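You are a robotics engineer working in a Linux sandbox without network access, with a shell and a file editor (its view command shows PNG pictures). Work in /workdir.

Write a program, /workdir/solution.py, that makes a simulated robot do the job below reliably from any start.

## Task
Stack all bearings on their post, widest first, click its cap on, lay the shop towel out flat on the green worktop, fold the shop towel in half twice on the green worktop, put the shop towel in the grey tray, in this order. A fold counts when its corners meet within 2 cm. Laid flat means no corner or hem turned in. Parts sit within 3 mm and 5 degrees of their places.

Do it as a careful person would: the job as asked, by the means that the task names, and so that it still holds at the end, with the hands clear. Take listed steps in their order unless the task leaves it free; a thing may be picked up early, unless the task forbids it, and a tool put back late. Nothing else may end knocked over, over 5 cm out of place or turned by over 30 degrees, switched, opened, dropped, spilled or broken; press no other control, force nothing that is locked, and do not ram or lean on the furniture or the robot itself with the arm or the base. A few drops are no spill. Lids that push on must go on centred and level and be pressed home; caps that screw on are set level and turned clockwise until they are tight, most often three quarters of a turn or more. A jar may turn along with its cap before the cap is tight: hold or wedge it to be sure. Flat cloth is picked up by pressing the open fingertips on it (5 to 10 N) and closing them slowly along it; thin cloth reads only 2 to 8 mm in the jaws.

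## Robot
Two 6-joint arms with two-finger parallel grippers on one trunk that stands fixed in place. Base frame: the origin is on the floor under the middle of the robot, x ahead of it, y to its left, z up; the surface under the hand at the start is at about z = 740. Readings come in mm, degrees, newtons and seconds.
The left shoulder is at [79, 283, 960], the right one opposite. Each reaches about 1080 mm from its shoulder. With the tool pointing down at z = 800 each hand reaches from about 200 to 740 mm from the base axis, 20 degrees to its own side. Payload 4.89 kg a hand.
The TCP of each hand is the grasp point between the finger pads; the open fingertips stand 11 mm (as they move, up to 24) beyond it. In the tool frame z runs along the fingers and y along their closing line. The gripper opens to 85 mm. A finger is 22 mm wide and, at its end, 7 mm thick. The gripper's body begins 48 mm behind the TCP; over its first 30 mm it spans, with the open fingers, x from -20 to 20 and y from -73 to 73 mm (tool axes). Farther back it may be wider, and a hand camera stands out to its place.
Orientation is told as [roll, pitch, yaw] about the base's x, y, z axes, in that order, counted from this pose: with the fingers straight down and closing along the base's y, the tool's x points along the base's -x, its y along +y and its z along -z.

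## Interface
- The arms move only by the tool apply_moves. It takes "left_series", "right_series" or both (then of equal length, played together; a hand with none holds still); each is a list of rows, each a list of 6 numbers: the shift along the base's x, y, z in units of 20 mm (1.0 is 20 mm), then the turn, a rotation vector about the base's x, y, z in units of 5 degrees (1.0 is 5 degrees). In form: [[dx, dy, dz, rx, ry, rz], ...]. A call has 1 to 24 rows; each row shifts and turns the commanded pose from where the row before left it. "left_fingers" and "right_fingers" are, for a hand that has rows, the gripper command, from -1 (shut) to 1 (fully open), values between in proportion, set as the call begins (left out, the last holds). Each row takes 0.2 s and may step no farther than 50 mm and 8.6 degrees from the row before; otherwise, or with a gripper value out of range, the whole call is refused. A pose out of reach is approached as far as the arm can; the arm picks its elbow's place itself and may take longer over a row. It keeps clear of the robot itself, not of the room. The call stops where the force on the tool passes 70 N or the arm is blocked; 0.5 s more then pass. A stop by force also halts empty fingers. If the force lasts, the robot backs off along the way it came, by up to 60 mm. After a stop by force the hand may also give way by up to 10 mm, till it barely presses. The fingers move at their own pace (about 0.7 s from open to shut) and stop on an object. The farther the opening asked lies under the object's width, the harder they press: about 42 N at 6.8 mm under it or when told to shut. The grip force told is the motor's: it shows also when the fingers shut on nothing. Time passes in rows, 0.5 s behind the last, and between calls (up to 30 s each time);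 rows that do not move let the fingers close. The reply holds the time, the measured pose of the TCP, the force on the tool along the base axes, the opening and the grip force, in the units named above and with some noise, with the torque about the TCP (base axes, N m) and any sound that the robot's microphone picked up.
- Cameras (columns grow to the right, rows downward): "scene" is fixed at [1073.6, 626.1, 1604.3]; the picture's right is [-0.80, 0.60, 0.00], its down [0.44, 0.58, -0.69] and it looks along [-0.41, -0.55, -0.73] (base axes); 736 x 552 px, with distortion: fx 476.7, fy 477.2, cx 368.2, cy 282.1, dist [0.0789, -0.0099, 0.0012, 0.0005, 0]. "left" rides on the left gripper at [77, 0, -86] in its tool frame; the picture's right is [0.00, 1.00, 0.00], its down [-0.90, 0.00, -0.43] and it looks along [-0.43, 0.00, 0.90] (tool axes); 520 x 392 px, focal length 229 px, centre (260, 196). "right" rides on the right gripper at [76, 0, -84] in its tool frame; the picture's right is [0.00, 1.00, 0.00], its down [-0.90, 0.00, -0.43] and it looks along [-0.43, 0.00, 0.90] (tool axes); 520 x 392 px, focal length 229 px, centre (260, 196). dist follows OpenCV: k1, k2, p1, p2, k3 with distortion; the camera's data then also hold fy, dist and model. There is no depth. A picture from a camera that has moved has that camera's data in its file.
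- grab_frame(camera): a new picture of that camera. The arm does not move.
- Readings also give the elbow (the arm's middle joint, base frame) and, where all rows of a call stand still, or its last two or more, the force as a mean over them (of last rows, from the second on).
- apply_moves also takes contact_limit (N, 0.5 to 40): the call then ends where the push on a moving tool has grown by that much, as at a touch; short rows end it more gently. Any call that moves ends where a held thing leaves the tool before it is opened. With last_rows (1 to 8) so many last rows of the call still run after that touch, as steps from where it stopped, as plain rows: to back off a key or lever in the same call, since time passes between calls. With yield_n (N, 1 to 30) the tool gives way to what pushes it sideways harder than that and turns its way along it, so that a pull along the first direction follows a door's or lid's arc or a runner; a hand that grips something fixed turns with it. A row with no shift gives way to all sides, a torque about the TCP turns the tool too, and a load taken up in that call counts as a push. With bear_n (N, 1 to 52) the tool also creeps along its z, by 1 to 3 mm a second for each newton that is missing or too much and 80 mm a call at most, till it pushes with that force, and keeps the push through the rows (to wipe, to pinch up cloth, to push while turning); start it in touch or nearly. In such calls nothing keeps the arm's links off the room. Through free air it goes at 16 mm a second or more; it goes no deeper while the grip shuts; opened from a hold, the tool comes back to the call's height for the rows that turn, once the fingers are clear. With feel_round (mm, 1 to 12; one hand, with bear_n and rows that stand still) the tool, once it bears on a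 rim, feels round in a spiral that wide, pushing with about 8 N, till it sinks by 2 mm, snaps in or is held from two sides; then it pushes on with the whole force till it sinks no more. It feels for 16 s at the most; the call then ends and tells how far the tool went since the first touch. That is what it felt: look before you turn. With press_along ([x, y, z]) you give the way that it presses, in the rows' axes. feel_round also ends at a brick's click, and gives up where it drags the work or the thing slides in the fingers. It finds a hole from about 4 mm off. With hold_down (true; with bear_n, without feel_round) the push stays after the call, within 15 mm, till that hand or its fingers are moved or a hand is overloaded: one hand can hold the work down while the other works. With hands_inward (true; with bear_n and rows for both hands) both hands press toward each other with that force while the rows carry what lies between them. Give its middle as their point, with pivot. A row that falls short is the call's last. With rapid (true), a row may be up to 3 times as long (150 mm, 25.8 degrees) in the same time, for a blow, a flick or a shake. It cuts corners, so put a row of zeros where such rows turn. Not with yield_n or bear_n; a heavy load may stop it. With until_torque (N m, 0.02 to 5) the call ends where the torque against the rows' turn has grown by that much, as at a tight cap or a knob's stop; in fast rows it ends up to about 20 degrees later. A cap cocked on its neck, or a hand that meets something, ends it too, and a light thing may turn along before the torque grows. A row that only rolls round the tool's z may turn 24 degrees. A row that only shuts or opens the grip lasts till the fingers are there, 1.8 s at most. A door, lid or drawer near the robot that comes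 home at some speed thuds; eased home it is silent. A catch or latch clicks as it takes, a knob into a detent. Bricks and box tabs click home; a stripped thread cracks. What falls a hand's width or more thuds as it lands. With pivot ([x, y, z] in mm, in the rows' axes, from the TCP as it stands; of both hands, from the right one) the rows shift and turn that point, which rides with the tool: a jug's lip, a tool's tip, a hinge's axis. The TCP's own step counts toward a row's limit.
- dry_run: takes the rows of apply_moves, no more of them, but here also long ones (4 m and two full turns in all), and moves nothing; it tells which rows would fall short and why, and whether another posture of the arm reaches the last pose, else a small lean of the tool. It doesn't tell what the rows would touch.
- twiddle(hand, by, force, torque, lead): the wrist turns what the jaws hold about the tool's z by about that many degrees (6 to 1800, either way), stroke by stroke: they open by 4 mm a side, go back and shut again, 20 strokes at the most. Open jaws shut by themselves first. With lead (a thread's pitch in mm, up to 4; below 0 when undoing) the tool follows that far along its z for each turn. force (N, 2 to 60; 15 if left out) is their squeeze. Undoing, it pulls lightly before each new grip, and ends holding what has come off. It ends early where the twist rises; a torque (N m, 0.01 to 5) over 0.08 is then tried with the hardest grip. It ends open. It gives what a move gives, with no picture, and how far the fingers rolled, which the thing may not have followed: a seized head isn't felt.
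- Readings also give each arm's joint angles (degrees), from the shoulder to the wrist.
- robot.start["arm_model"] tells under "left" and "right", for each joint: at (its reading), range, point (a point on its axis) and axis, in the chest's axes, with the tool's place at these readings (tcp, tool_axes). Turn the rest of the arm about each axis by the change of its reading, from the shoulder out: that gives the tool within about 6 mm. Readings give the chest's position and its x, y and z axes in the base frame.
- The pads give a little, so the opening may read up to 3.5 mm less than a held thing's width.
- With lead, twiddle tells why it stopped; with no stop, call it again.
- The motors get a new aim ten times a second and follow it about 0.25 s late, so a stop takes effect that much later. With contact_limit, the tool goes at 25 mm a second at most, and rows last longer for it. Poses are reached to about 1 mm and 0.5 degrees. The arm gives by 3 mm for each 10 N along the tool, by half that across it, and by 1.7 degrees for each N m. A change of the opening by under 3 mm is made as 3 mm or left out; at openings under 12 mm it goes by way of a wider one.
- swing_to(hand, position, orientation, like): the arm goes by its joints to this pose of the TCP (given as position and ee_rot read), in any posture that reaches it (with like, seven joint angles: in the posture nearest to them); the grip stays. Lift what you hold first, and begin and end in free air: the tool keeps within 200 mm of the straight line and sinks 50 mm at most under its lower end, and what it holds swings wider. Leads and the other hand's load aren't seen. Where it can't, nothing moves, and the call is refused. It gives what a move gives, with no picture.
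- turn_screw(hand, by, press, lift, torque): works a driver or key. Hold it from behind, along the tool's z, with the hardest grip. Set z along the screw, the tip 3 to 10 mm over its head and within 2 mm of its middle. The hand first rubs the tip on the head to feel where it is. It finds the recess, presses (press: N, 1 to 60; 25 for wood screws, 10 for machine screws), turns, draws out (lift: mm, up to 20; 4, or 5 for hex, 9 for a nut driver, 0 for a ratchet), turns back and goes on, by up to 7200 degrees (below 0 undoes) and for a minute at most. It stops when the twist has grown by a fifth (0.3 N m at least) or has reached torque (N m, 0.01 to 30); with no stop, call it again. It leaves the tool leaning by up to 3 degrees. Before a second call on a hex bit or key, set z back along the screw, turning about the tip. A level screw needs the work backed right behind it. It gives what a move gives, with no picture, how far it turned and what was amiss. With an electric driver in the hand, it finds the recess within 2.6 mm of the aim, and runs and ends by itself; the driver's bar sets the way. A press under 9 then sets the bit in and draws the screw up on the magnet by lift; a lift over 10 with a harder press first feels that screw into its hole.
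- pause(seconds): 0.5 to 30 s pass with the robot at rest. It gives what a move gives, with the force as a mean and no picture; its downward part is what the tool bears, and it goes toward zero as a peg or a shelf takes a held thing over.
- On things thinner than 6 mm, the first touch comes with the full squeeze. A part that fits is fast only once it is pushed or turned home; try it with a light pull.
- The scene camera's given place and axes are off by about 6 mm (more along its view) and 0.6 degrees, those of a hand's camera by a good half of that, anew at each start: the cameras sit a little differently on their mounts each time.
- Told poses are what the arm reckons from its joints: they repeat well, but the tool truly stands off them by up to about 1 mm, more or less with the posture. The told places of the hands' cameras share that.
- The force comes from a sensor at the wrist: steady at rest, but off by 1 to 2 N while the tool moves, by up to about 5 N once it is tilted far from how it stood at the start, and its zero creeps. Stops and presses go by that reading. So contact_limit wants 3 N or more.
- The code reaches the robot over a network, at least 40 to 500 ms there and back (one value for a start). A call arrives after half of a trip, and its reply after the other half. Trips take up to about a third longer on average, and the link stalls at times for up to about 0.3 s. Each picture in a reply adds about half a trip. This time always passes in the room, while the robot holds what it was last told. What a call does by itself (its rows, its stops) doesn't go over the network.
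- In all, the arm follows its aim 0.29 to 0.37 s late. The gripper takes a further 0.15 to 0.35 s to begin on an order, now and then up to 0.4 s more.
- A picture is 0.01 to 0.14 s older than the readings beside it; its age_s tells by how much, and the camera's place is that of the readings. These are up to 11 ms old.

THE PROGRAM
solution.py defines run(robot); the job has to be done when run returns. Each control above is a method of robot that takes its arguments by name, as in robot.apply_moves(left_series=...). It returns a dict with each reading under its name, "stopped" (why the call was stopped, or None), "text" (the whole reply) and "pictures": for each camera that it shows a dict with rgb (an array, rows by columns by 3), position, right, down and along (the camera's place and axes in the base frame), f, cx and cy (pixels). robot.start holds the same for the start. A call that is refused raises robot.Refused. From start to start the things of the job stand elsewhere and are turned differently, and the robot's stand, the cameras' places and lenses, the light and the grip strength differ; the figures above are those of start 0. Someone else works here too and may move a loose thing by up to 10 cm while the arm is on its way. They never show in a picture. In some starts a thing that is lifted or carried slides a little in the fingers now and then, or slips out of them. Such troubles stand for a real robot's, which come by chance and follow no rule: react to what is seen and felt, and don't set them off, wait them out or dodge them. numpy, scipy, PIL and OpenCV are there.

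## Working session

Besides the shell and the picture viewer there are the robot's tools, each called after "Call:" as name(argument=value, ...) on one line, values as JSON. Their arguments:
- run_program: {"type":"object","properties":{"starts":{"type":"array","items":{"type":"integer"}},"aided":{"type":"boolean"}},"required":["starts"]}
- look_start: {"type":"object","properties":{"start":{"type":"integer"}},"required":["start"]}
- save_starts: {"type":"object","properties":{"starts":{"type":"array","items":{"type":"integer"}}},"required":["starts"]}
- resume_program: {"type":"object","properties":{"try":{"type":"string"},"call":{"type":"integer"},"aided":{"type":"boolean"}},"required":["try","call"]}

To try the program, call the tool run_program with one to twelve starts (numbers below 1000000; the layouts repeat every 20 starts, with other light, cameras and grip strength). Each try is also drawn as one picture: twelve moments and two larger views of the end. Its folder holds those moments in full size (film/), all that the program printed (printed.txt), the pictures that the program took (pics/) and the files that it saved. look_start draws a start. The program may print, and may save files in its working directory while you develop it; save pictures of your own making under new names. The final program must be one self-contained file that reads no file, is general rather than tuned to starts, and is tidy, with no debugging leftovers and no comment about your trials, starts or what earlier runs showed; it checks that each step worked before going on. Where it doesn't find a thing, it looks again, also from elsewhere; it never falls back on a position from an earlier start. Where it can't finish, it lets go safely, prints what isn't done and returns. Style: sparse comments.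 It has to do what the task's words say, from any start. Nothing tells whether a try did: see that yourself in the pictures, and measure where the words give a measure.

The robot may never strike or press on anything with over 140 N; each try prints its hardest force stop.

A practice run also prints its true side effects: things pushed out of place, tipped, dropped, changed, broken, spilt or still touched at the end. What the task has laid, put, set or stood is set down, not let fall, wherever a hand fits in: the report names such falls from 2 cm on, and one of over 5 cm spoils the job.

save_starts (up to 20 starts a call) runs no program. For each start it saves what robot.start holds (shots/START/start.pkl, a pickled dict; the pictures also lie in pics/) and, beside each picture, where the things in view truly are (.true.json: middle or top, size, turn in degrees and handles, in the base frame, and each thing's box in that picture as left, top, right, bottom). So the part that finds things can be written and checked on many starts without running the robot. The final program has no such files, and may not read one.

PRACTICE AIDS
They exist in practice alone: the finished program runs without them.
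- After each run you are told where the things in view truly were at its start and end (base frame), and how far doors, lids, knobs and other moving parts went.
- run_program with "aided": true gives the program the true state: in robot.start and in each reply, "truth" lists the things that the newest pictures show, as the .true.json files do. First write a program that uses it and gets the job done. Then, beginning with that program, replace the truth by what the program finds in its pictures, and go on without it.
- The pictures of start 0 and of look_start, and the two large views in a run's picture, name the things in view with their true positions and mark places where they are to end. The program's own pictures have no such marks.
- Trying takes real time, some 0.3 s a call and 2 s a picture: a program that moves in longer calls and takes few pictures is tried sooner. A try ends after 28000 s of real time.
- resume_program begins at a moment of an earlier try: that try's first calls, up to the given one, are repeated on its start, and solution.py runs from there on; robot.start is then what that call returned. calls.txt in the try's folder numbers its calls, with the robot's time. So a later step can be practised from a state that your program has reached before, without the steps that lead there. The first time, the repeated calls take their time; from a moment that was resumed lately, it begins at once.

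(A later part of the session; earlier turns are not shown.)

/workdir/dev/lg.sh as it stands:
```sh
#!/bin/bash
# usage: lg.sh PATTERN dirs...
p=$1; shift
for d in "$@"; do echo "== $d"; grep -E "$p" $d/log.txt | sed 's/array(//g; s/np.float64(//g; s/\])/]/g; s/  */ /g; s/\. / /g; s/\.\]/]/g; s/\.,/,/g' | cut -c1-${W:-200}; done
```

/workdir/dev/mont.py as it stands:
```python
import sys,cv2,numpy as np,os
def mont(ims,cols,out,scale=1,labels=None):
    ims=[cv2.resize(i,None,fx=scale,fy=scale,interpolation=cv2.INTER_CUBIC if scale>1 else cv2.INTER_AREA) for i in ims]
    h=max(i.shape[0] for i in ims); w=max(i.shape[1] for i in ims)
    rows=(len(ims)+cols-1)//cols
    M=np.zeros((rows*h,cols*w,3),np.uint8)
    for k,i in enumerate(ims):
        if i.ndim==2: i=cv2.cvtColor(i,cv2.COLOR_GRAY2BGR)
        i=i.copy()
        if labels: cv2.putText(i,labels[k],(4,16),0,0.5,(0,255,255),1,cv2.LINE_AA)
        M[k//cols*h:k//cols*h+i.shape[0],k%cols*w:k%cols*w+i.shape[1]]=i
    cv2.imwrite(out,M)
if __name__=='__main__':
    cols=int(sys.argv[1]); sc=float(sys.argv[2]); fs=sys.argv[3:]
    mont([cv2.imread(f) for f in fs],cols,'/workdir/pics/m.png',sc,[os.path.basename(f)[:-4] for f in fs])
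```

Call:
run_program(starts=[23,25,27,28,29,30,31,32,35,37,38,39], aided=true)

```text
start 23: the program ran to its end; ended at 906 s after 713 calls; force stops 1, the hardest at 73 N; side effects: none; picture: runs/028_start23/film.png
truly, at the start (base frame, mm): white-sealed bearing middle [422.0, 139.0, 755.0], turned -42.0 degrees; black-sealed bearing middle [586.0, 1.0, 756.0], turned -104.0 degrees; blue-sealed bearing middle [593.0, 161.0, 756.0], turned 147.0 degrees; red-sealed bearing middle [698.0, -3.0, 755.0], turned -157.0 degrees; green-sealed bearing middle [510.0, 170.0, 754.0], turned 81.0 degrees; orange-sealed bearing middle [686.0, 70.0, 754.0], turned -90.0 degrees; brown-sealed bearing middle [584.0, 91.0, 753.0], turned -154.0 degrees; keeper cap middle [731.0, 176.0, 749.0], turned -28.0 degrees; shop towel middle [639.0, -328.0, 760.0], its own corners [[608.0, -322.0, 741.0], [528.0, -388.0, 742.0], [689.0, -396.0, 744.0], [767.0, -225.0, 741.0]], 27% lying open; green worktop top [747.0, -310.0, 740.0], turned -90.0 degrees; grey tray top [555.0, -615.0, 744.0], turned -109.0 degrees; bearing post middle [473.0, 40.0, 804.0], turned -90.0 degrees; bearing board middle [558.0, 80.0, 744.0], turned -90.0 degrees
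truly, at the end (base frame, mm): white-sealed bearing middle [649.0, 95.0, 769.0], turned -119.0 degrees; black-sealed bearing middle [649.0, 95.0, 783.0], turned -60.0 degrees; blue-sealed bearing middle [649.0, 95.0, 798.0], turned 131.0 degrees; red-sealed bearing middle [649.0, 95.0, 811.0], turned -160.0 degrees; green-sealed bearing middle [649.0, 95.0, 822.0], turned 77.0 degrees; orange-sealed bearing middle [649.0, 95.0, 833.0], turned -137.0 degrees; brown-sealed bearing middle [649.0, 95.0, 842.0], turned 162.0 degrees; keeper cap middle [649.0, 95.0, 856.0], turned 135.0 degrees; shop towel middle [631.0, -227.0, 741.0], its own corners [[821.0, -424.0, 741.0], [437.0, -410.0, 752.0], [441.0, -28.0, 741.0], [807.0, -61.0, 742.0]], 99% lying open; green worktop top [747.0, -310.0, 740.0], turned -90.0 degrees; grey tray top [555.0, -615.0, 744.0], turned -109.0 degrees; bearing post middle [649.0, 95.0, 804.0], turned -92.0 degrees; blue t-shirt middle [845.0, -672.0, 784.0], its own corners (two of the hem, then the upper outer ends) [[751.0, -680.0, 743.0], [855.0, -654.0, 742.0], [764.0, -798.0, 752.0], [776.0, -613.0, 741.0]], the middle of its top edge [954.0, -704.0, 744.0], 12% lying open; bearing board middle [558.0, 80.0, 744.0], turned -90.0 degrees; grey tray middle [555.0, -615.0, 757.0], turned -109.0 degrees

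start 25: the program ran to its end; ended at 771 s after 506 calls; force stops 0; side effects: none; picture: runs/028_start25/film.png
truly, at the start (base frame, mm): white-sealed bearing middle [629.0, 293.0, 753.0], turned 16.0 degrees; black-sealed bearing middle [507.0, 121.0, 755.0], turned 37.0 degrees; blue-sealed bearing middle [492.0, 292.0, 756.0], turned -90.0 degrees; red-sealed bearing middle [580.0, 158.0, 755.0], turned -90.0 degrees; green-sealed bearing middle [362.0, 321.0, 754.0], turned -95.0 degrees; orange-sealed bearing middle [586.0, 220.0, 754.0], turned -90.0 degrees; brown-sealed bearing middle [454.0, 211.0, 753.0], turned -85.0 degrees; keeper cap middle [278.0, 225.0, 752.0], turned 87.0 degrees; shop towel middle [543.0, -176.0, 759.0], its own corners [[511.0, -161.0, 741.0], [433.0, -213.0, 746.0], [586.0, -268.0, 741.0], [681.0, -70.0, 741.0]], 28% lying open; green worktop top [647.0, -160.0, 740.0], turned -90.0 degrees; grey tray top [450.0, -506.0, 744.0], turned -116.0 degrees; bearing board middle [458.0, 230.0, 744.0], turned -90.0 degrees; bearing post middle [373.0, 190.0, 804.0], turned -90.0 degrees; new copper coil middle [608.0, 710.0, 759.0], turned -90.0 degrees
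truly, at the end (base frame, mm): white-sealed bearing middle [372.0, 191.0, 769.0], turned 16.0 degrees; black-sealed bearing middle [372.0, 191.0, 783.0], turned -46.0 degrees; blue-sealed bearing middle [372.0, 191.0, 798.0], turned -75.0 degrees; red-sealed bearing middle [372.0, 191.0, 811.0], turned -90.0 degrees; green-sealed bearing middle [372.0, 191.0, 822.0], turned -125.0 degrees; orange-sealed bearing middle [372.0, 191.0, 833.0], turned -89.0 degrees; brown-sealed bearing middle [372.0, 191.0, 842.0], turned -85.0 degrees; keeper cap middle [372.0, 191.0, 856.0], turned 29.0 degrees; shop towel middle [558.0, -81.0, 751.0], its own corners [[544.0, 88.0, 741.0], [724.0, -87.0, 742.0], [725.0, -94.0, 741.0], [544.0, 19.0, 745.0]], 34% lying open; green worktop top [647.0, -160.0, 740.0], turned -90.0 degrees; grey tray top [450.0, -506.0, 744.0], turned -116.0 degrees; bearing board middle [457.0, 231.0, 744.0], turned -90.0 degrees; bearing post middle [372.0, 191.0, 804.0], turned -90.0 degrees; new copper coil middle [608.0, 710.0, 759.0], turned -90.0 degrees

start 27: the program ran to its end; ended at 25 s after 20 calls; force stops 0; side effects: none; picture: runs/028_start27/film.png
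truly, at the start (base frame, mm): white-sealed bearing middle [703.0, 359.0, 755.0], turned -64.0 degrees; black-sealed bearing middle [583.0, 185.0, 756.0], turned -132.0 degrees; blue-sealed bearing middle [568.0, 342.0, 756.0], turned -94.0 degrees; red-sealed bearing middle [680.0, 181.0, 755.0], turned 114.0 degrees; green-sealed bearing middle [496.0, 388.0, 754.0], turned 117.0 degrees; orange-sealed bearing middle [699.0, 258.0, 754.0], turned 6.0 degrees; brown-sealed bearing middle [626.0, 280.0, 753.0], turned -90.0 degrees; keeper cap middle [390.0, 400.0, 749.0], turned 163.0 degrees; shop towel middle [605.0, -59.0, 759.0], its own corners [[581.0, -41.0, 741.0], [493.0, -117.0, 745.0], [636.0, -170.0, 741.0], [750.0, 31.0, 741.0]], 27% lying open; green worktop top [747.0, -110.0, 740.0], turned -90.0 degrees; grey tray top [588.0, -467.0, 744.0], turned -96.0 degrees; bearing board middle [558.0, 280.0, 744.0], turned -90.0 degrees; bearing post middle [473.0, 240.0, 804.0], turned -90.0 degrees; new copper coil middle [708.0, 760.0, 759.0], turned -90.0 degrees
truly, at the end (base frame, mm): white-sealed bearing middle [703.0, 359.0, 755.0], turned -64.0 degrees; black-sealed bearing middle [583.0, 185.0, 756.0], turned -132.0 degrees; blue-sealed bearing middle [568.0, 342.0, 756.0], turned -94.0 degrees; red-sealed bearing middle [680.0, 181.0, 755.0], turned 114.0 degrees; green-sealed bearing middle [496.0, 388.0, 754.0], turned 117.0 degrees; orange-sealed bearing middle [699.0, 258.0, 754.0], turned 6.0 degrees; brown-sealed bearing middle [626.0, 280.0, 753.0], turned -90.0 degrees; keeper cap middle [390.0, 400.0, 749.0], turned 163.0 degrees; shop towel middle [605.0, -59.0, 759.0], its own corners [[581.0, -41.0, 741.0], [493.0, -117.0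, 745.0], [636.0, -170.0, 741.0], [750.0, 31.0, 741.0]], 27% lying open; green worktop top [747.0, -110.0, 740.0], turned -90.0 degrees; grey tray top [588.0, -467.0, 744.0], turned -96.0 degrees; grey tray middle [588.0, -467.0, 757.0], turned -96.0 degrees; bearing post middle [473.0, 240.0, 804.0], turned -90.0 degrees; bearing board middle [558.0, 280.0, 744.0], turned -90.0 degrees

start 28: the program ran to its end; ended at 640 s after 502 calls; force stops 0; side effects: none; picture: runs/028_start28/film.png
truly, at the start (base frame, mm): white-sealed bearing middle [669.0, 271.0, 755.0], turned -104.0 degrees; black-sealed bearing middle [594.0, 118.0, 756.0], turned -90.0 degrees; blue-sealed bearing middle [533.0, 284.0, 756.0], turned -159.0 degrees; red-sealed bearing middle [699.0, 111.0, 755.0], turned -36.0 degrees; green-sealed bearing middle [533.0, 217.0, 754.0], turned 171.0 degrees; orange-sealed bearing middle [686.0, 170.0, 754.0], turned -90.0 degrees; brown-sealed bearing middle [615.0, 187.0, 753.0], turned 148.0 degrees; keeper cap middle [452.0, 304.0, 752.0], turned 9.0 degrees; shop towel middle [601.0, -164.0, 760.0], its own corners [[575.0, -146.0, 741.0], [493.0, -213.0, 742.0], [653.0, -260.0, 742.0], [745.0, -53.0, 741.0]], 27% lying open; green worktop top [747.0, -210.0, 740.0], turned -90.0 degrees; grey tray top [556.0, -565.0, 744.0], turned -117.0 degrees; bearing board middle [558.0, 180.0, 744.0], turned -90.0 degrees; new copper coil middle [708.0, 660.0, 759.0], turned -90.0 degrees; bearing post middle [473.0, 140.0, 804.0], turned -90.0 degrees; red scrap tray middle [828.0, 630.0, 757.0], turned -90.0 degrees
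truly, at the end (base frame, mm): shop towel middle [560.0, -561.0, 748.0], its own corners [[689.0, -496.0, 748.0], [679.0, -531.0, 747.0], [674.0, -538.0, 763.0], [684.0, -517.0, 745.0]], 28% lying open; green worktop top [747.0, -210.0, 740.0], turned -90.0 degrees; grey tray top [555.0, -566.0, 744.0], turned -117.0 degrees; blue t-shirt middle [845.0, -572.0, 784.0], its own corners (two of the hem, then the upper outer ends) [[751.0, -580.0, 743.0], [855.0, -554.0, 742.0], [764.0, -698.0, 752.0], [776.0, -513.0, 741.0]], the middle of its top edge [954.0, -604.0, 744.0], 12% lying open; grey tray middle [555.0, -566.0, 757.0], turned -117.0 degrees; bearing post middle [473.0, 139.0, 804.0], turned -89.0 degrees; bearing board middle [557.0, 179.0, 744.0], turned -90.0 degrees; new copper coil middle [708.0, 660.0, 759.0], turned -90.0 degrees

start 29: the program ran to its end; ended at 755 s after 516 calls; force stops 0; side effects: none; picture: runs/028_start29/film.png
truly, at the start (base frame, mm): white-sealed bearing middle [576.0, 240.0, 755.0], turned -90.0 degrees; black-sealed bearing middle [462.0, 104.0, 756.0], turned 154.0 degrees; blue-sealed bearing middle [495.0, 292.0, 754.0], turned -112.0 degrees; red-sealed bearing middle [563.0, 77.0, 755.0], turned 36.0 degrees; green-sealed bearing middle [291.0, 186.0, 752.0], turned -65.0 degrees; orange-sealed bearing middle [586.0, 170.0, 754.0], turned -90.0 degrees; brown-sealed bearing middle [487.0, 189.0, 753.0], turned 47.0 degrees; keeper cap middle [622.0, 295.0, 753.0], turned 85.0 degrees; shop towel middle [564.0, -126.0, 759.0], its own corners [[536.0, -137.0, 741.0], [503.0, -233.0, 741.0], [659.0, -168.0, 757.0], [611.0, 42.0, 741.0]], 29% lying open; green worktop top [647.0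, -210.0, 740.0], turned -90.0 degrees; grey tray top [474.0, -513.0, 744.0], turned -90.0 degrees; red scrap tray middle [728.0, 630.0, 757.0], turned -90.0 degrees; new copper coil middle [608.0, 660.0, 759.0], turned -90.0 degrees; bearing post middle [373.0, 140.0, 804.0], turned -90.0 degrees; volute cover middle [654.0, 850.0, 875.0], turned -90.0 degrees
truly, at the end (base frame, mm): white-sealed bearing middle [373.0, 140.0, 769.0], turned -103.0 degrees; black-sealed bearing middle [373.0, 140.0, 783.0], turned -144.0 degrees; blue-sealed bearing middle [373.0, 140.0, 798.0], turned -18.0 degrees; red-sealed bearing middle [373.0, 140.0, 811.0], turned 39.0 degrees; green-sealed bearing middle [373.0, 140.0, 822.0], turned -61.0 degrees; orange-sealed bearing middle [373.0, 140.0, 833.0], turned -88.0 degrees; shop towel middle [472.0, -509.0, 748.0], its own corners [[585.0, -410.0, 745.0], [569.0, -433.0, 758.0], [557.0, -432.0, 749.0], [543.0, -395.0, 745.0]], 28% lying open; green worktop top [647.0, -210.0, 740.0], turned -90.0 degrees; grey tray top [474.0, -513.0, 744.0], turned -90.0 degrees; blue t-shirt middle [745.0, -572.0, 784.0], its own corners (two of the hem, then the upper outer ends) [[651.0, -580.0, 743.0], [755.0, -554.0, 742.0], [664.0, -698.0, 752.0], [676.0, -513.0, 741.0]], the middle of its top edge [854.0, -604.0, 744.0], 12% lying open; grey tray middle [474.0, -513.0, 757.0], turned -90.0 degrees; bearing board middle [458.0, 180.0, 744.0], turned -90.0 degrees; bearing post middle [373.0, 140.0, 804.0], turned -88.0 degrees

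start 30: the program ran to its end; ended at 736 s after 510 calls; force stops 0; side effects: none; picture: runs/028_start30/film.png
truly, at the start (base frame, mm): white-sealed bearing middle [697.0, 238.0, 755.0], turned 26.0 degrees; black-sealed bearing middle [597.0, 81.0, 756.0], turned -13.0 degrees; blue-sealed bearing middle [584.0, 294.0, 754.0], turned 54.0 degrees; red-sealed bearing middle [680.0, 108.0, 755.0], turned -90.0 degrees; green-sealed bearing middle [503.0, 218.0, 754.0], turned 8.0 degrees; orange-sealed bearing middle [570.0, 207.0, 754.0], turned -53.0 degrees; brown-sealed bearing middle [625.0, 193.0, 753.0], turned -90.0 degrees; keeper cap middle [352.0, 224.0, 749.0], turned -150.0 degrees; shop towel middle [563.0, -153.0, 763.0], its own corners [[534.0, -164.0, 741.0], [472.0, -242.0, 741.0], [613.0, -216.0, 748.0], [647.0, -7.0, 741.0]], 22% lying open; green worktop top [747.0, -210.0, 740.0], turned -90.0 degrees; grey tray top [566.0, -519.0, 744.0], turned -96.0 degrees; bearing board middle [558.0, 180.0, 744.0], turned -90.0 degrees; bearing post middle [473.0, 140.0, 804.0], turned -90.0 degrees; new copper coil middle [708.0, 660.0, 759.0], turned -90.0 degrees; red scrap tray middle [828.0, 630.0, 757.0], turned -90.0 degrees
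truly, at the end (base frame, mm): white-sealed bearing middle [473.0, 140.0, 769.0], turned 12.0 degrees; black-sealed bearing middle [474.0, 140.0, 783.0], turned 3.0 degrees; blue-sealed bearing middle [473.0, 140.0, 798.0], turned 144.0 degrees; red-sealed bearing middle [474.0, 140.0, 811.0], turned -90.0 degrees; green-sealed bearing middle [473.0, 139.0, 822.0], turned -20.0 degrees; orange-sealed bearing middle [474.0, 140.0, 833.0], turned -39.0 degrees; brown-sealed bearing middle [473.0, 140.0, 842.0], turned -90.0 degrees; keeper cap middle [473.0, 140.0, 856.0], turned -116.0 degrees; shop towel middle [568.0, -152.0, 752.0], its own corners [[645.0, -48.0, 752.0], [701.0, -118.0, 741.0], [704.0, -162.0, 741.0], [593.0, -72.0, 741.0]], 29% lying open; green worktop top [747.0, -210.0, 740.0], turned -90.0 degrees; grey tray top [566.0, -519.0, 744.0], turned -96.0 degrees; bearing post middle [473.0, 140.0, 804.0], turned -90.0 degrees; bearing board middle [558.0, 180.0, 744.0], turned -90.0 degrees

start 31: the program ran to its end; ended at 716 s after 516 calls; force stops 0; side effects: none; picture: runs/028_start31/film.png
truly, at the start (base frame, mm): white-sealed bearing middle [597.0, 292.0, 755.0], turned 93.0 degrees; black-sealed bearing middle [468.0, 131.0, 756.0], turned 171.0 degrees; blue-sealed bearing middle [504.0, 305.0, 756.0], turned -68.0 degrees; red-sealed bearing middle [508.0, 214.0, 755.0], turned 86.0 degrees; green-sealed bearing middle [378.0, 326.0, 754.0], turned 126.0 degrees; orange-sealed bearing middle [586.0, 220.0, 754.0], turned -90.0 degrees; brown-sealed bearing middle [446.0, 195.0, 753.0], turned -63.0 degrees; keeper cap middle [325.0, 353.0, 752.0], turned -2.0 degrees; shop towel middle [611.0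, -152.0, 760.0], its own corners [[562.0, -148.0, 742.0], [504.0, -203.0, 744.0], [621.0, -238.0, 745.0], [749.0, -35.0, 741.0]], 29% lying open; green worktop top [647.0, -160.0, 740.0], turned -90.0 degrees; grey tray top [496.0, -452.0, 744.0], turned -94.0 degrees; new copper coil middle [608.0, 710.0, 759.0], turned -90.0 degrees; red scrap tray middle [728.0, 680.0, 757.0], turned -90.0 degrees; wing nut middle [668.0, 847.0, 867.0], turned -90.0 degrees; volute cover middle [654.0, 900.0, 875.0], turned -90.0 degrees; seal ring middle [668.0, 900.0, 848.0], turned -90.0 degrees
truly, at the end (base frame, mm): white-sealed bearing middle [373.0, 190.0, 769.0], turned 78.0 degrees; black-sealed bearing middle [373.0, 190.0, 783.0], turned -172.0 degrees; blue-sealed bearing middle [373.0, 190.0, 798.0], turned -68.0 degrees; red-sealed bearing middle [373.0, 190.0, 811.0], turned 76.0 degrees; green-sealed bearing middle [373.0, 190.0, 822.0], turned 51.0 degrees; orange-sealed bearing middle [373.0, 190.0, 833.0], turned -74.0 degrees; brown-sealed bearing middle [373.0, 190.0, 842.0], turned -124.0 degrees; keeper cap middle [373.0, 190.0, 856.0], turned 72.0 degrees; shop towel middle [715.0, -67.0, 745.0], its own corners [[468.0, -114.0, 741.0], [676.0, 170.0, 747.0], [774.0, -35.0, 750.0], [757.0, -241.0, 741.0]], 72% lying open; green worktop top [647.0, -160.0, 740.0], turned -90.0 degrees; grey tray top [496.0, -452.0, 744.0], turned -94.0 degrees; blue t-shirt middle [745.0, -522.0, 784.0], its own corners (two of the hem, then the upper outer ends) [[651.0, -530.0, 743.0], [755.0, -504.0, 742.0], [664.0, -648.0, 752.0], [676.0, -463.0, 741.0]], the middle of its top edge [854.0, -554.0, 744.0], 12% lying open; grey tray middle [496.0, -452.0, 757.0],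 turned -94.0 degrees; bearing board middle [458.0, 230.0, 744.0], turned -90.0 degrees

start 32: the program ran to its end; ended at 1192 s after 851 calls; force stops 0; side effects: none; picture: runs/028_start32/film.png
truly, at the start (base frame, mm): white-sealed bearing middle [599.0, 308.0, 755.0], turned -46.0 degrees; black-sealed bearing middle [494.0, 134.0, 756.0], turned -11.0 degrees; blue-sealed bearing middle [504.0, 318.0, 756.0], turned -111.0 degrees; red-sealed bearing middle [580.0, 158.0, 755.0], turned -90.0 degrees; green-sealed bearing middle [363.0, 267.0, 754.0], turned 28.0 degrees; orange-sealed bearing middle [586.0, 220.0, 754.0], turned -90.0 degrees; brown-sealed bearing middle [526.0, 230.0, 753.0], turned -90.0 degrees; keeper cap middle [282.0, 240.0, 752.0], turned 91.0 degrees; shop towel middle [492.0, -133.0, 760.0], its own corners [[463.0, -139.0, 741.0], [420.0, -234.0, 742.0], [568.0, -192.0, 741.0], [549.0, 1.0, 742.0]], 24% lying open; green worktop top [647.0, -160.0, 740.0], turned -90.0 degrees; grey tray top [457.0, -462.0, 744.0], turned -60.0 degrees; new copper coil middle [608.0, 710.0, 759.0], turned -90.0 degrees; red scrap tray middle [728.0, 680.0, 757.0], turned -90.0 degrees; wing nut middle [668.0, 847.0, 867.0], turned -90.0 degrees
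truly, at the end (base frame, mm): white-sealed bearing middle [373.0, 190.0, 769.0], turned -61.0 degrees; black-sealed bearing middle [374.0, 190.0, 783.0], turned 4.0 degrees; blue-sealed bearing middle [374.0, 190.0, 798.0], turned -96.0 degrees; red-sealed bearing middle [373.0, 190.0, 811.0], turned -84.0 degrees; green-sealed bearing middle [373.0, 190.0, 822.0], turned -17.0 degrees; orange-sealed bearing middle [373.0, 190.0, 833.0], turned -30.0 degrees; brown-sealed bearing middle [374.0, 190.0, 842.0], turned -105.0 degrees; keeper cap middle [549.0, 245.0, 758.0], turned 5.0 degrees; shop towel middle [646.0, -80.0, 741.0], its own corners [[446.0, -268.0, 742.0], [468.0, 116.0, 754.0], [842.0, 91.0, 760.0], [809.0, -253.0, 758.0]], 98% lying open; green worktop top [647.0, -160.0, 740.0], turned -90.0 degrees; grey tray top [457.0, -462.0, 744.0], turned -60.0 degrees; blue t-shirt middle [745.0, -522.0, 784.0], its own corners (two of the hem, then the upper outer ends) [[651.0, -530.0, 743.0], [755.0, -504.0, 742.0], [664.0, -648.0, 752.0], [676.0, -463.0, 741.0]], the middle of its top edge [854.0, -554.0, 744.0], 12% lying open; bearing board middle [458.0, 230.0, 744.0], turned -90.0 degrees; grey tray middle [457.0, -462.0, 757.0], turned -60.0 degrees

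start 35: the program ran to its end; ended at 986 s after 574 calls; force stops 1, the hardest at 70 N; side effects: none; picture: runs/028_start35/film.png
truly, at the start (base frame, mm): white-sealed bearing middle [638.0, 195.0, 755.0], turned 85.0 degrees; black-sealed bearing middle [513.0, 76.0, 756.0], turned -38.0 degrees; blue-sealed bearing middle [546.0, 250.0, 752.0], turned -113.0 degrees; red-sealed bearing middle [656.0, 62.0, 755.0], turned 72.0 degrees; green-sealed bearing middle [441.0, 192.0, 754.0], turned 151.0 degrees; orange-sealed bearing middle [636.0, 120.0, 754.0], turned -90.0 degrees; brown-sealed bearing middle [576.0, 130.0, 753.0], turned -90.0 degrees; keeper cap middle [339.0, 105.0, 754.0], turned -49.0 degrees; shop towel middle [608.0, -220.0, 760.0], its own corners [[592.0, -190.0, 741.0], [500.0, -257.0, 747.0], [664.0, -311.0, 743.0], [720.0, -120.0, 741.0]], 26% lying open; green worktop top [697.0, -260.0, 740.0], turned -90.0 degrees; grey tray top [523.0, -551.0, 744.0], turned -77.0 degrees; new copper coil middle [658.0, 610.0, 759.0], turned -90.0 degrees; red scrap tray middle [778.0, 580.0, 757.0], turned -90.0 degrees; bearing post middle [423.0, 90.0, 804.0], turned -90.0 degrees; bearing board middle [508.0, 130.0, 744.0], turned -90.0 degrees; wing nut middle [718.0, 747.0, 867.0], turned -90.0 degrees
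truly, at the end (base frame, mm): white-sealed bearing middle [599.0, 145.0, 769.0], turned 70.0 degrees; black-sealed bearing middle [599.0, 145.0, 783.0], turned 14.0 degrees; blue-sealed bearing middle [599.0, 145.0, 798.0], turned -14.0 degrees; red-sealed bearing middle [599.0, 145.0, 811.0], turned 55.0 degrees; green-sealed bearing middle [599.0, 145.0, 822.0], turned 153.0 degrees; orange-sealed bearing middle [599.0, 145.0, 833.0], turned -106.0 degrees; brown-sealed bearing middle [599.0, 145.0, 842.0], turned -105.0 degrees; shop towel middle [579.0, -180.0, 745.0], its own corners [[679.0, -64.0, 741.0], [725.0, -199.0, 741.0], [702.0, -201.0, 741.0], [680.0, -103.0, 743.0]], 32% lying open; green worktop top [697.0, -260.0, 740.0], turned -90.0 degrees; grey tray top [523.0, -551.0, 744.0], turned -77.0 degrees

start 37: the program ran to its end; ended at 23 s after 20 calls; force stops 0; side effects: none; picture: runs/028_start37/film.png
truly, at the start (base frame, mm): white-sealed bearing middle [591.0, 167.0, 755.0], turned 127.0 degrees; black-sealed bearing middle [461.0, 118.0, 756.0], turned -153.0 degrees; blue-sealed bearing middle [487.0, 222.0, 756.0], turned -14.0 degrees; red-sealed bearing middle [580.0, 58.0, 755.0], turned -90.0 degrees; green-sealed bearing middle [382.0, 170.0, 754.0], turned 148.0 degrees; orange-sealed bearing middle [524.0, 50.0, 754.0], turned -73.0 degrees; brown-sealed bearing middle [448.0, 49.0, 753.0], turned 92.0 degrees; keeper cap middle [305.0, 231.0, 758.0], turned 76.0 degrees; shop towel middle [539.0, -252.0, 759.0], its own corners [[508.0, -239.0, 741.0], [444.0, -332.0, 746.0], [589.0, -308.0, 741.0], [655.0, -112.0, 741.0]], 29% lying open; green worktop top [647.0, -260.0, 740.0], turned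 -90.0 degrees; grey tray top [453.0, -546.0, 744.0], turned -76.0 degrees; new copper coil middle [608.0, 610.0, 759.0], turned -90.0 degrees; red scrap tray middle [728.0, 580.0, 757.0], turned -90.0 degrees; wing nut middle [668.0, 747.0, 867.0], turned -90.0 degrees; bearing post middle [373.0, 90.0, 804.0], turned -90.0 degrees
truly, at the end (base frame, mm): white-sealed bearing middle [591.0, 167.0, 755.0], turned 127.0 degrees; black-sealed bearing middle [461.0, 118.0, 756.0], turned -153.0 degrees; blue-sealed bearing middle [487.0, 222.0, 756.0], turned -14.0 degrees; red-sealed bearing middle [580.0, 58.0, 755.0], turned -90.0 degrees; green-sealed bearing middle [382.0, 170.0, 754.0], turned 148.0 degrees; orange-sealed bearing middle [524.0, 50.0, 754.0], turned -73.0 degrees; brown-sealed bearing middle [448.0, 49.0, 753.0], turned 92.0 degrees; keeper cap middle [305.0, 231.0, 758.0], turned 76.0 degrees; shop towel middle [539.0, -252.0, 759.0], its own corners [[508.0, -239.0, 741.0], [444.0, -332.0, 746.0], [589.0, -308.0, 741.0], [655.0, -112.0, 741.0]], 29% lying open; green worktop top [647.0, -260.0, 740.0], turned -90.0 degrees; grey tray top [453.0, -546.0, 744.0], turned -76.0 degrees; bearing post middle [373.0, 90.0, 804.0], turned -90.0 degrees; grey tray middle [453.0, -546.0, 757.0], turned -76.0 degrees; bearing board middle [458.0, 130.0, 744.0], turned -90.0 degrees; blue t-shirt middle [745.0, -622.0, 784.0], its own corners (two of the hem, then the upper outer ends) [[651.0, -630.0, 743.0], [755.0, -604.0, 742.0], [664.0, -748.0, 752.0], [676.0, -563.0, 741.0]], the middle of its top edge [854.0, -654.0, 744.0], 12% lying open

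start 38: the program ran to its end; ended at 814 s after 542 calls; force stops 0; side effects: none; picture: runs/028_start38/film.png
truly, at the start (base frame, mm): white-sealed bearing middle [566.0, 263.0, 755.0], turned 170.0 degrees; black-sealed bearing middle [464.0, 87.0, 756.0], turned -26.0 degrees; blue-sealed bearing middle [316.0, 292.0, 754.0], turned 75.0 degrees; red-sealed bearing middle [556.0, 111.0, 755.0], turned -67.0 degrees; green-sealed bearing middle [244.0, 284.0, 752.0], turned -154.0 degrees; orange-sealed bearing middle [536.0, 170.0, 754.0], turned -90.0 degrees; brown-sealed bearing middle [434.0, 174.0, 753.0], turned -69.0 degrees; keeper cap middle [377.0, 61.0, 749.0], turned 2.0 degrees; shop towel middle [496.0, -235.0, 761.0], its own corners [[473.0, -200.0, 741.0], [391.0, -275.0, 743.0], [514.0, -350.0, 750.0], [615.0, -136.0, 741.0]], 25% lying open; green worktop top [597.0, -210.0, 740.0], turned -90.0 degrees; grey tray top [400.0, -506.0, 744.0], turned -80.0 degrees; new copper coil middle [558.0, 660.0, 759.0], turned -90.0 degrees; red scrap tray middle [678.0, 630.0, 757.0], turned -90.0 degrees; wing nut middle [618.0, 797.0, 867.0], turned -90.0 degrees; bearing board middle [408.0, 180.0, 744.0], turned -90.0 degrees; bearing post middle [323.0, 140.0, 804.0], turned -90.0 degrees
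truly, at the end (base frame, mm): white-sealed bearing middle [322.0, 139.0, 769.0], turned 154.0 degrees; black-sealed bearing middle [322.0, 139.0, 783.0], turned -13.0 degrees; blue-sealed bearing middle [322.0, 139.0, 798.0], turned 161.0 degrees; red-sealed bearing middle [323.0, 139.0, 811.0], turned -67.0 degrees; green-sealed bearing middle [322.0, 139.0, 822.0], turned -143.0 degrees; orange-sealed bearing middle [323.0, 139.0, 833.0], turned -90.0 degrees; brown-sealed bearing middle [322.0, 139.0, 842.0], turned -69.0 degrees; keeper cap middle [322.0, 139.0, 856.0], turned -86.0 degrees; shop towel middle [718.0, -199.0, 746.0], its own corners [[806.0, 38.0, 742.0], [829.0, -243.0, 741.0], [624.0, -311.0, 742.0], [501.0, -117.0, 753.0]], 63% lying open; green worktop top [597.0, -210.0, 740.0], turned -90.0 degrees; grey tray top [400.0, -506.0, 744.0], turned -80.0 degrees; blue t-shirt middle [695.0, -572.0, 784.0], its own corners (two of the hem, then the upper outer ends) [[601.0, -580.0, 743.0], [705.0, -554.0, 742.0], [614.0, -698.0, 752.0], [626.0, -513.0, 741.0]], the middle of its top edge [804.0, -604.0, 744.0], 12% lying open

start 39: the program ran to its end; ended at 1089 s after 719 calls; force stops 0; side effects: none; picture: runs/028_start39/film.png
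truly, at the start (base frame, mm): white-sealed bearing middle [770.0, 272.0, 754.0], turned 75.0 degrees; black-sealed bearing middle [625.0, 71.0, 756.0], turned 171.0 degrees; blue-sealed bearing middle [654.0, 268.0, 756.0], turned -57.0 degrees; red-sealed bearing middle [732.0, 143.0, 755.0], turned -52.0 degrees; green-sealed bearing middle [455.0, 270.0, 754.0], turned -76.0 degrees; orange-sealed bearing middle [597.0, 149.0, 754.0], turned -111.0 degrees; brown-sealed bearing middle [676.0, 180.0, 753.0], turned -90.0 degrees; keeper cap middle [510.0, 300.0, 752.0], turned -2.0 degrees; shop towel middle [708.0, -167.0, 761.0], its own corners [[679.0, -157.0, 741.0], [593.0, -209.0, 741.0], [754.0, -246.0, 741.0], [829.0, -64.0, 741.0]], 28% lying open; green worktop top [797.0, -210.0, 740.0], turned -90.0 degrees; grey tray top [594.0, -512.0, 744.0], turned -93.0 degrees; bearing board middle [608.0, 180.0, 744.0], turned -90.0 degrees; bearing post middle [523.0, 140.0, 804.0], turned -90.0 degrees; new copper coil middle [758.0, 660.0, 759.0], turned -90.0 degrees
truly, at the end (base frame, mm): white-sealed bearing middle [518.0, 141.0, 769.0], turned -136.0 degrees; black-sealed bearing middle [518.0, 141.0, 783.0], turned 76.0 degrees; blue-sealed bearing middle [518.0, 141.0, 798.0], turned -44.0 degrees; red-sealed bearing middle [518.0, 141.0, 811.0], turned -51.0 degrees; green-sealed bearing middle [518.0, 141.0, 822.0], turned -36.0 degrees; orange-sealed bearing middle [518.0, 141.0, 833.0], turned -126.0 degrees; brown-sealed bearing middle [518.0, 141.0, 842.0], turned -120.0 degrees; keeper cap middle [518.0, 141.0, 856.0], turned 103.0 degrees; shop towel middle [641.0, -150.0, 741.0], its own corners [[838.0, 34.0, 758.0], [829.0, -337.0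, 741.0], [436.0, -340.0, 741.0], [484.0, 22.0, 748.0]], 98% lying open; green worktop top [797.0, -210.0, 740.0], turned -90.0 degrees; grey tray top [594.0, -512.0, 744.0], turned -93.0 degrees; blue t-shirt middle [895.0, -573.0, 784.0], its own corners (two of the hem, then the upper outer ends) [[801.0, -580.0, 743.0], [905.0, -554.0, 742.0], [814.0, -698.0, 752.0], [826.0, -513.0, 741.0]], the middle of its top edge [1004.0, -604.0, 744.0], 12% lying open; bearing board middle [605.0, 180.0, 744.0], turned -90.0 degrees; grey tray middle [594.0, -512.0, 757.0], turned -93.0 degrees; bearing post middle [518.0, 141.0, 804.0], turned -90.0 degrees
```

```bash
cd /workdir; W=170 dev/lg.sh "^(STACKED|UNFIN|FLAT|HALF|QUARTER|STOWED|END|GAPS (fold|tray)|[A-Za-z]*Error|Unfinished|__main|solution)" runs/028_*; tail -22 runs/028_start27/log.txt | cut -c1-200
```

```text
== runs/028_start23
UNFINISHED Traceback (most recent call last):
UNFINISHED Traceback (most recent call last):
END 906.2 1798210712.04
== runs/028_start25
STACKED 537.2 1798209450.88
FLAT 681.9 1798209888.49
GAPS fold1 [ 14 24 389 391 400 402] 0.51
HALF True
GAPS fold2 [ 7 69 209 213 251 257] 0.34
QUARTER False
STOWED None
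END 770.5 1798210232.75
== runs/028_start27
UNFINISHED Traceback (most recent call last):
UNFINISHED Traceback (most recent call last):
END 24.2 1798208575.95
== runs/028_start28
STACKED 371.8 1798209211.35
FLAT 524.9 1798209677.23
GAPS fold1 [ 28 32 369 384 393 409] 0.51
HALF True
GAPS fold2 [ 6 24 24 25 27 30] 0.27
QUARTER True
GAPS tray [15 18 22 29 36 47] 0.28
STOWED False
END 639.8 1798210204.59
== runs/028_start29
STACKED 393.2 1798209234.62
FLAT 634.9 1798210040.45
GAPS fold1 [ 19 49 381 387 391 398] 0.53
HALF True
GAPS fold2 [19 23 29 36 48 50] 0.29
QUARTER True
GAPS tray [15 31 36 40 45 48] 0.28
STOWED True
END 755.0 1798210512.46
== runs/028_start30
STACKED 513.0 1798209402.88
FLAT 653.4 1798209818.15
GAPS fold1 [ 16 36 376 391 398 413] 0.52
HALF True
GAPS fold2 [ 44 58 90 117 129 143] 0.29
QUARTER False
STOWED None
END 735.5 1798210092.51
== runs/028_start31
STACKED 375.9 1798209241.95
UNFINISHED Traceback (most recent call last):
END 716.4 1798210413.82
== runs/028_start32
UNFINISHED Traceback (most recent call last):
UNFINISHED Traceback (most recent call last):
END 1192.3 1798211029.36
== runs/028_start35
UNFINISHED Traceback (most recent call last):
FLAT 886.2 1798210143.99
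GAPS fold1 [ 23 36 378 395 395 410] 0.52
HALF True
GAPS fold2 [ 23 39 100 106 139 143] 0.32
QUARTER False
STOWED None
END 985.4 1798210497.93
== runs/028_start37
UNFINISHED Traceback (most recent call last):
UNFINISHED Traceback (most recent call last):
END 21.5 1798208508.14
== runs/028_start38
STACKED 435.6 1798209380.29
UNFINISHED Traceback (most recent call last):
END 814.2 1798210616.01
== runs/028_start39
STACKED 508.5 1798209471.21
UNFINISHED Traceback (most recent call last):
END 1088.8 1798211084.06
  File "solution.py", line 717, in __init__
    self.find_post(views)
    ~~~~~~~~~~~~~~^^^^^^^
  File "solution.py", line 750, in find_post
    raise Unfinished("the post is not in sight")
<run_path>.Unfinished: the post is not in sight

      mv 16.4 7 {'l': 85, 'r': 85}  |l [ 500.3  330.4 1100.1   -0.1   17.9    0. ] F[-0.1 -0.3 -0.9] o85.2/0 |r [ 498.9 -130.2 1100.2   -0.2   18.1   -0. ] F[-0.1 -0.9  0.4] o85.2/0 
      mv 20.3 5 {'l': 85, 'r': 85}  |l [ 719.2  170.  1099.9    0.1   -5.9   -0. ] F[0.  0.3 0.2] o85.2/0 |r [ 720.2 -328.1 1101.9    0.1   -6.2   -0.1] F[ 0.4  0.2 -0.5] o85.2/0 
      mv 24.2 5 {'l': 85, 'r': 85}  |l [ 480.5   60.6 1100.8    0.1   18.     0. ] F[-0.8 -0.5 -1.3] o85.2/0 |r [ 501.6 -561.  1098.7    0.1   18.1    0. ] F[-0.2 -1.1  0.2] o85.2/0 
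   post [571.8 320.3 763. ] 0.08
UNFINISHED Traceback (most recent call last):
  File "solution.py", line 1795, in run
    bench = Bench(overview(rig))
  File "solution.py", line 717, in __init__
    self.find_post(views)
    ~~~~~~~~~~~~~~^^^^^^^
  File "solution.py", line 750, in find_post
    raise Unfinished("the post is not in sight")
<run_path>.Unfinished: the post is not in sight

END 24.2 1798208575.95
```

```bash
cd /workdir; for s in 25 28 29 30 35; do echo == $s; awk '/^FLAT/{f=1} /^FLAT/{print last} /TRUE survey/{last=$0} f' runs/028_start$s/log.txt | grep -E "TRUE|^fold|stripe|held|^survey|GAPS f" | sed 's/  */ /g' | cut -c1-170 | head -22; done
```

```text
== 25
 TRUE survey [[826, -295, 746], [435, -293, 741], [442, 104, 741], [830, 84, 759]] 1.0 759.0
fold 1 165 [639.9 85.1] [ 630.5 -278.7] [585. -69.5]
 stripe -4.0 50.6 5.0
 stripe 1.0 53.52 3.0
 held True 3.2 2.8
 TRUE stage [[656, -294, 783], [619, -289, 775], [637, 107, 790], [672, 84, 794]] 0.11 971.0
 TRUE stage [[729, -290, 785], [717, -326, 776], [333, -227, 791], [366, -184, 794]] 0.11 971.0
 TRUE stage [[755, -204, 741], [746, -226, 741], [364, -109, 742], [377, -104, 741]] 0.49 770.0
 TRUE survey [[755, -204, 741], [746, -226, 741], [364, -109, 742], [377, -104, 741]] 0.51 769.0
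survey 4 726.6 0.49 0.96 [187. 390. 204. 405.] [2.8 8.1 3.4 8.5] [581.7 -78. ] -14.93 64.92
GAPS fold1 [ 14. 24. 389. 391. 400. 402.] 0.51
fold 2 150 [604.1 -2.7] [ 563.7 -148.2] [ 585. -133.5]
 stripe -4.0 44.56 4.0
 stripe 4.5 50.49 -3.0
 held True 2.4 2.8
 TRUE stage [[661, -8, 741], [565, -167, 774], [540, -162, 774], [543, -14, 741]] 0.12 974.0
 TRUE stage [[626, 92, 741], [769, 5, 774], [766, -9, 774], [568, 32, 741]] 0.12 973.0
 TRUE stage [[544, 87, 741], [724, -87, 742], [725, -94, 741], [543, 19, 744]] 0.33 775.0
 TRUE survey [[544, 88, 741], [724, -87, 742], [725, -94, 741], [544, 19, 745]] 0.34 775.0
survey 5 770.5 0.33 0.7 [372. 418. 198. 217.] [ 0. 174.2 0. 6.5] [563.7 -75. ] -32.38 39.3
GAPS fold2 [ 7. 69. 209. 213. 251. 257.] 0.34
== 28
 TRUE survey [[848, 33, 750], [815, -339, 758], [434, -321, 749], [470, 61, 752]] 0.98 758.0
fold 1 165 [659.4 39.6] [ 629. -322.] [ 620.2 -104.9]
 stripe -0.5 45.16 2.0
 stripe 6.5 49.55 -3.0
 held True 2.5 3.5
 TRUE stage [[673, 49, 786], [638, -329, 787], [600, -345, 810], [635, 31, 782]] 0.09 975.0
 TRUE stage [[386, -232, 785], [751, -335, 786], [760, -377, 812], [397, -275, 780]] 0.1 974.0
 TRUE stage [[407, -146, 741], [787, -247, 741], [808, -225, 753], [430, -154, 754]] 0.48 772.0
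 TRUE survey [[407, -146, 741], [787, -246, 741], [808, -225, 753], [430, -155, 755]] 0.51 760.0
survey 4 563.8 0.5 0.96 [196. 398. 196. 416.] [13.2 6.6 5.4 21.3] [ 627.1 -105. ] -13.56 45.83
GAPS fold1 [ 28. 32. 369. 384. 393. 409.] 0.51
fold 2 135 [643.4 -33.7] [ 608.8 -181.3] [ 585. -173.9]
 stripe 7.5 42.65 -2.0
 stripe -7.5 51.58 -3.0
 held True 4.0 5.2
 TRUE stage [[601, -190, 758], [611, -196, 794], [648, -185, 789], [588, -183, 786]] 0.07 972.0
 TRUE stage [[778, -96, 757], [785, -94, 793], [799, -57, 787], [767, -105, 784]] 0.07 973.0
 TRUE stage [[728, -145, 741], [715, -169, 743], [709, -150, 757], [709, -167, 741]] 0.25 771.0
 TRUE survey [[728, -145, 741], [715, -169, 743], [709, -150, 757], [709, -168, 741]] 0.27 774.0
survey 5 601.2 0.25 0.93 [194. 200. 216. 198.] [15.6 5. 11.3 4. ] [ 588.9 -158.6] -42.71 104.49
GAPS fold2 [ 6. 24. 24. 25. 27. 30.] 0.27
 TRUE survey [[689, -496, 748], [679, -531, 747], [674, -538, 763], [684, -517, 745]] 0.28 765.0
== 29
 TRUE survey [[468, 79, 753], [440, -309, 755], [828, -338, 741], [861, 47, 741]] 0.99 755.0
fold 1 165 [664.6 56.2] [ 634. -311.9] [ 585. -118.9]
 stripe 4.5 54.92 4.0
 stripe 0.0 52.84 -2.0
 held True 2.9 2.9
 TRUE stage [[656, 58, 759], [628, -330, 780], [636, -323, 777], [661, 66, 796]] 0.09 974.0
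 TRUE stage [[347, -281, 760], [725, -371, 779], [718, -363, 776], [338, -275, 797]] 0.09 972.0
 TRUE stage [[372, -194, 756], [753, -273, 756], [744, -266, 741], [377, -145, 761]] 0.52 771.0
 TRUE survey [[370, -194, 748], [753, -274, 756], [744, -266, 741], [376, -147, 759]] 0.53 759.0
survey 6 676.9 0.52 0.94 [217. 398. 196. 410.] [13.2 1.9 1.9 4. ] [ 581.7 -136.3] -13.52 61.94
GAPS fold1 [ 19. 49. 381. 387. 391. 398.] 0.53
fold 2 150 [601.8 -58.2] [ 563.2 -216.1] [ 585. -181.9]
 stripe 6.0 49.32 -1.0
 stripe -6.0 52.0 -4.0
 held True 3.8 4.8
 TRUE stage [[554, -227, 774], [584, -231, 796], [578, -216, 792], [563, -192, 763]] 0.06 977.0
 TRUE stage [[759, -69, 774], [770, -40, 794], [753, -40, 791], [727, -48, 763]] 0.07 976.0
 TRUE stage [[724, -149, 741], [708, -151, 758], [697, -144, 745], [698, -107, 741]] 0.26 774.0
 TRUE survey [[725, -149, 741], [709, -151, 758], [697, -143, 745], [698, -107, 741]] 0.29 761.0
survey 7 715.8 0.27 0.93 [202. 216. 218. 210.] [ 8.5 8.4 22.1 4.9] [ 588.7 -171.8] -29.36 65.21
GAPS fold2 [19. 23. 29. 36. 48. 50.] 0.29
 TRUE survey [[585, -410, 745], [569, -433, 758], [557, -432, 749], [543, -395, 745]] 0.28 764.0
== 30
 TRUE survey [[824, -347, 741], [432, -348, 741], [443, 47, 741], [832, 33, 755]] 0.99 755.0
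fold 1 165 [638.6 29.8] [ 627.5 -334.2] [ 620.2 -106.4]
 stripe -0.5 51.78 2.0
 stripe 4.0 53.55 -2.0
 held True 2.8 2.3
 TRUE stage [[633, -341, 759], [613, -358, 796], [624, 38, 776], [649, 45, 784]] 0.1 973.0
 TRUE stage [[751, -338, 760], [767, -355, 796], [380, -271, 775], [376, -247, 783]] 0.1 972.0
 TRUE stage [[773, -265, 741], [801, -243, 744], [411, -164, 744], [398, -155, 741]] 0.51 771.0
 TRUE survey [[773, -266, 741], [801, -244, 743], [411, -164, 745], [398, -155, 741]] 0.52 757.0
survey 4 696.7 0.51 0.95 [199. 393. 206. 417.] [ 5.7 2.1 1.3 22.5] [ 617.5 -119. ] -14.92 43.24
GAPS fold1 [ 16. 36. 376. 391. 398. 413.] 0.52
fold 2 150 [636. -39.4] [ 597.7 -193.2] [ 585. -183.4]
 stripe 0.0 44.01 4.0
 stripe -6.0 49.55 -7.0
 held True 3.7 11.3
 TRUE stage [[635, -150, 741], [609, -203, 775], [590, -201, 789], [607, -112, 741]] 0.09 975.0
 TRUE stage [[679, -27, 741], [763, -37, 775], [751, -63, 790], [623, -27, 741]] 0.1 974.0
 TRUE stage [[645, -49, 752], [701, -118, 741], [704, -162, 741], [593, -72, 741]] 0.26 794.0
 TRUE survey [[645, -48, 752], [701, -118, 741], [704, -162, 741], [593, -72, 741]] 0.29 792.0
survey 5 735.5 0.28 0.83 [240. 200. 186. 190.] [ 4.5 28.5 3.6 3.8] [ 581.6 -154.2] -30.26 76.18
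GAPS fold2 [ 44. 58. 90. 117. 129. 143.] 0.29
== 35
 TRUE survey [[825, -363, 752], [438, -365, 741], [441, 24, 753], [823, 14, 760]] 0.99 760.0
fold 1 165 [634. 15.] [ 631.6 -352.1] [ 585. -155.1]
 stripe -5.0 48.56 1.0
 stripe -2.5 50.66 1.0
 held True 2.2 2.2
 TRUE stage [[648, -371, 780], [627, -361, 775], [603, 25, 797], [643, 8, 765]] 0.09 972.0
 TRUE stage [[733, -386, 781], [717, -409, 775], [340, -328, 797], [366, -293, 765]] 0.09 973.0
 TRUE stage [[765, -298, 741], [746, -310, 743], [370, -186, 751], [378, -221, 741]] 0.5 771.0
 TRUE survey [[765, -298, 741], [745, -310, 743], [370, -187, 751], [378, -221, 741]] 0.52 758.0
survey 4 937.1 0.5 0.94 [205. 392. 198. 418.] [20.7 0. 0. 19.9] [ 585.8 -169.5] -14.53 46.54
GAPS fold1 [ 23. 36. 378. 395. 395. 410.] 0.52
fold 2 135 [604. -93.5] [ 566.4 -246.4] [ 585. -216.1]
 stripe -7.0 48.18 0.0
 stripe 8.0 49.01 3.0
 held True 4.8 3.0
 TRUE stage [[634, -174, 741], [573, -254, 777], [525, -215, 783], [572, -178, 746]] 0.09 974.0
 TRUE stage [[712, -71, 741], [801, -119, 776], [743, -142, 783], [697, -99, 741]] 0.09 973.0
 TRUE stage [[679, -64, 741], [725, -199, 741], [702, -202, 741], [680, -103, 743]] 0.3 773.0
 TRUE survey [[679, -64, 741], [725, -199, 741], [702, -201, 741], [680, -103, 743]] 0.32 774.0
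survey 5 985.4 0.31 0.75 [221. 261. 127. 178.] [0. 8. 9.2 0. ] [ 591.8 -168.8] -40.31 53.49
GAPS fold2 [ 23. 39. 100. 106. 139. 143.] 0.32
```

```bash
cd /workdir && f=""; for s in 25 28 29 30 35; do n=$(grep -B3 "^FLAT" runs/028_start$s/log.txt | grep "^survey" | awk '{print $2}'); for k in 0 1 2; do f="$f runs/028_start$s/cloth_$(printf %02d $((n+k))).jpg"; done; done; python3 dev/mont.py 6 0.48 $f
```

```text
(no output)
```

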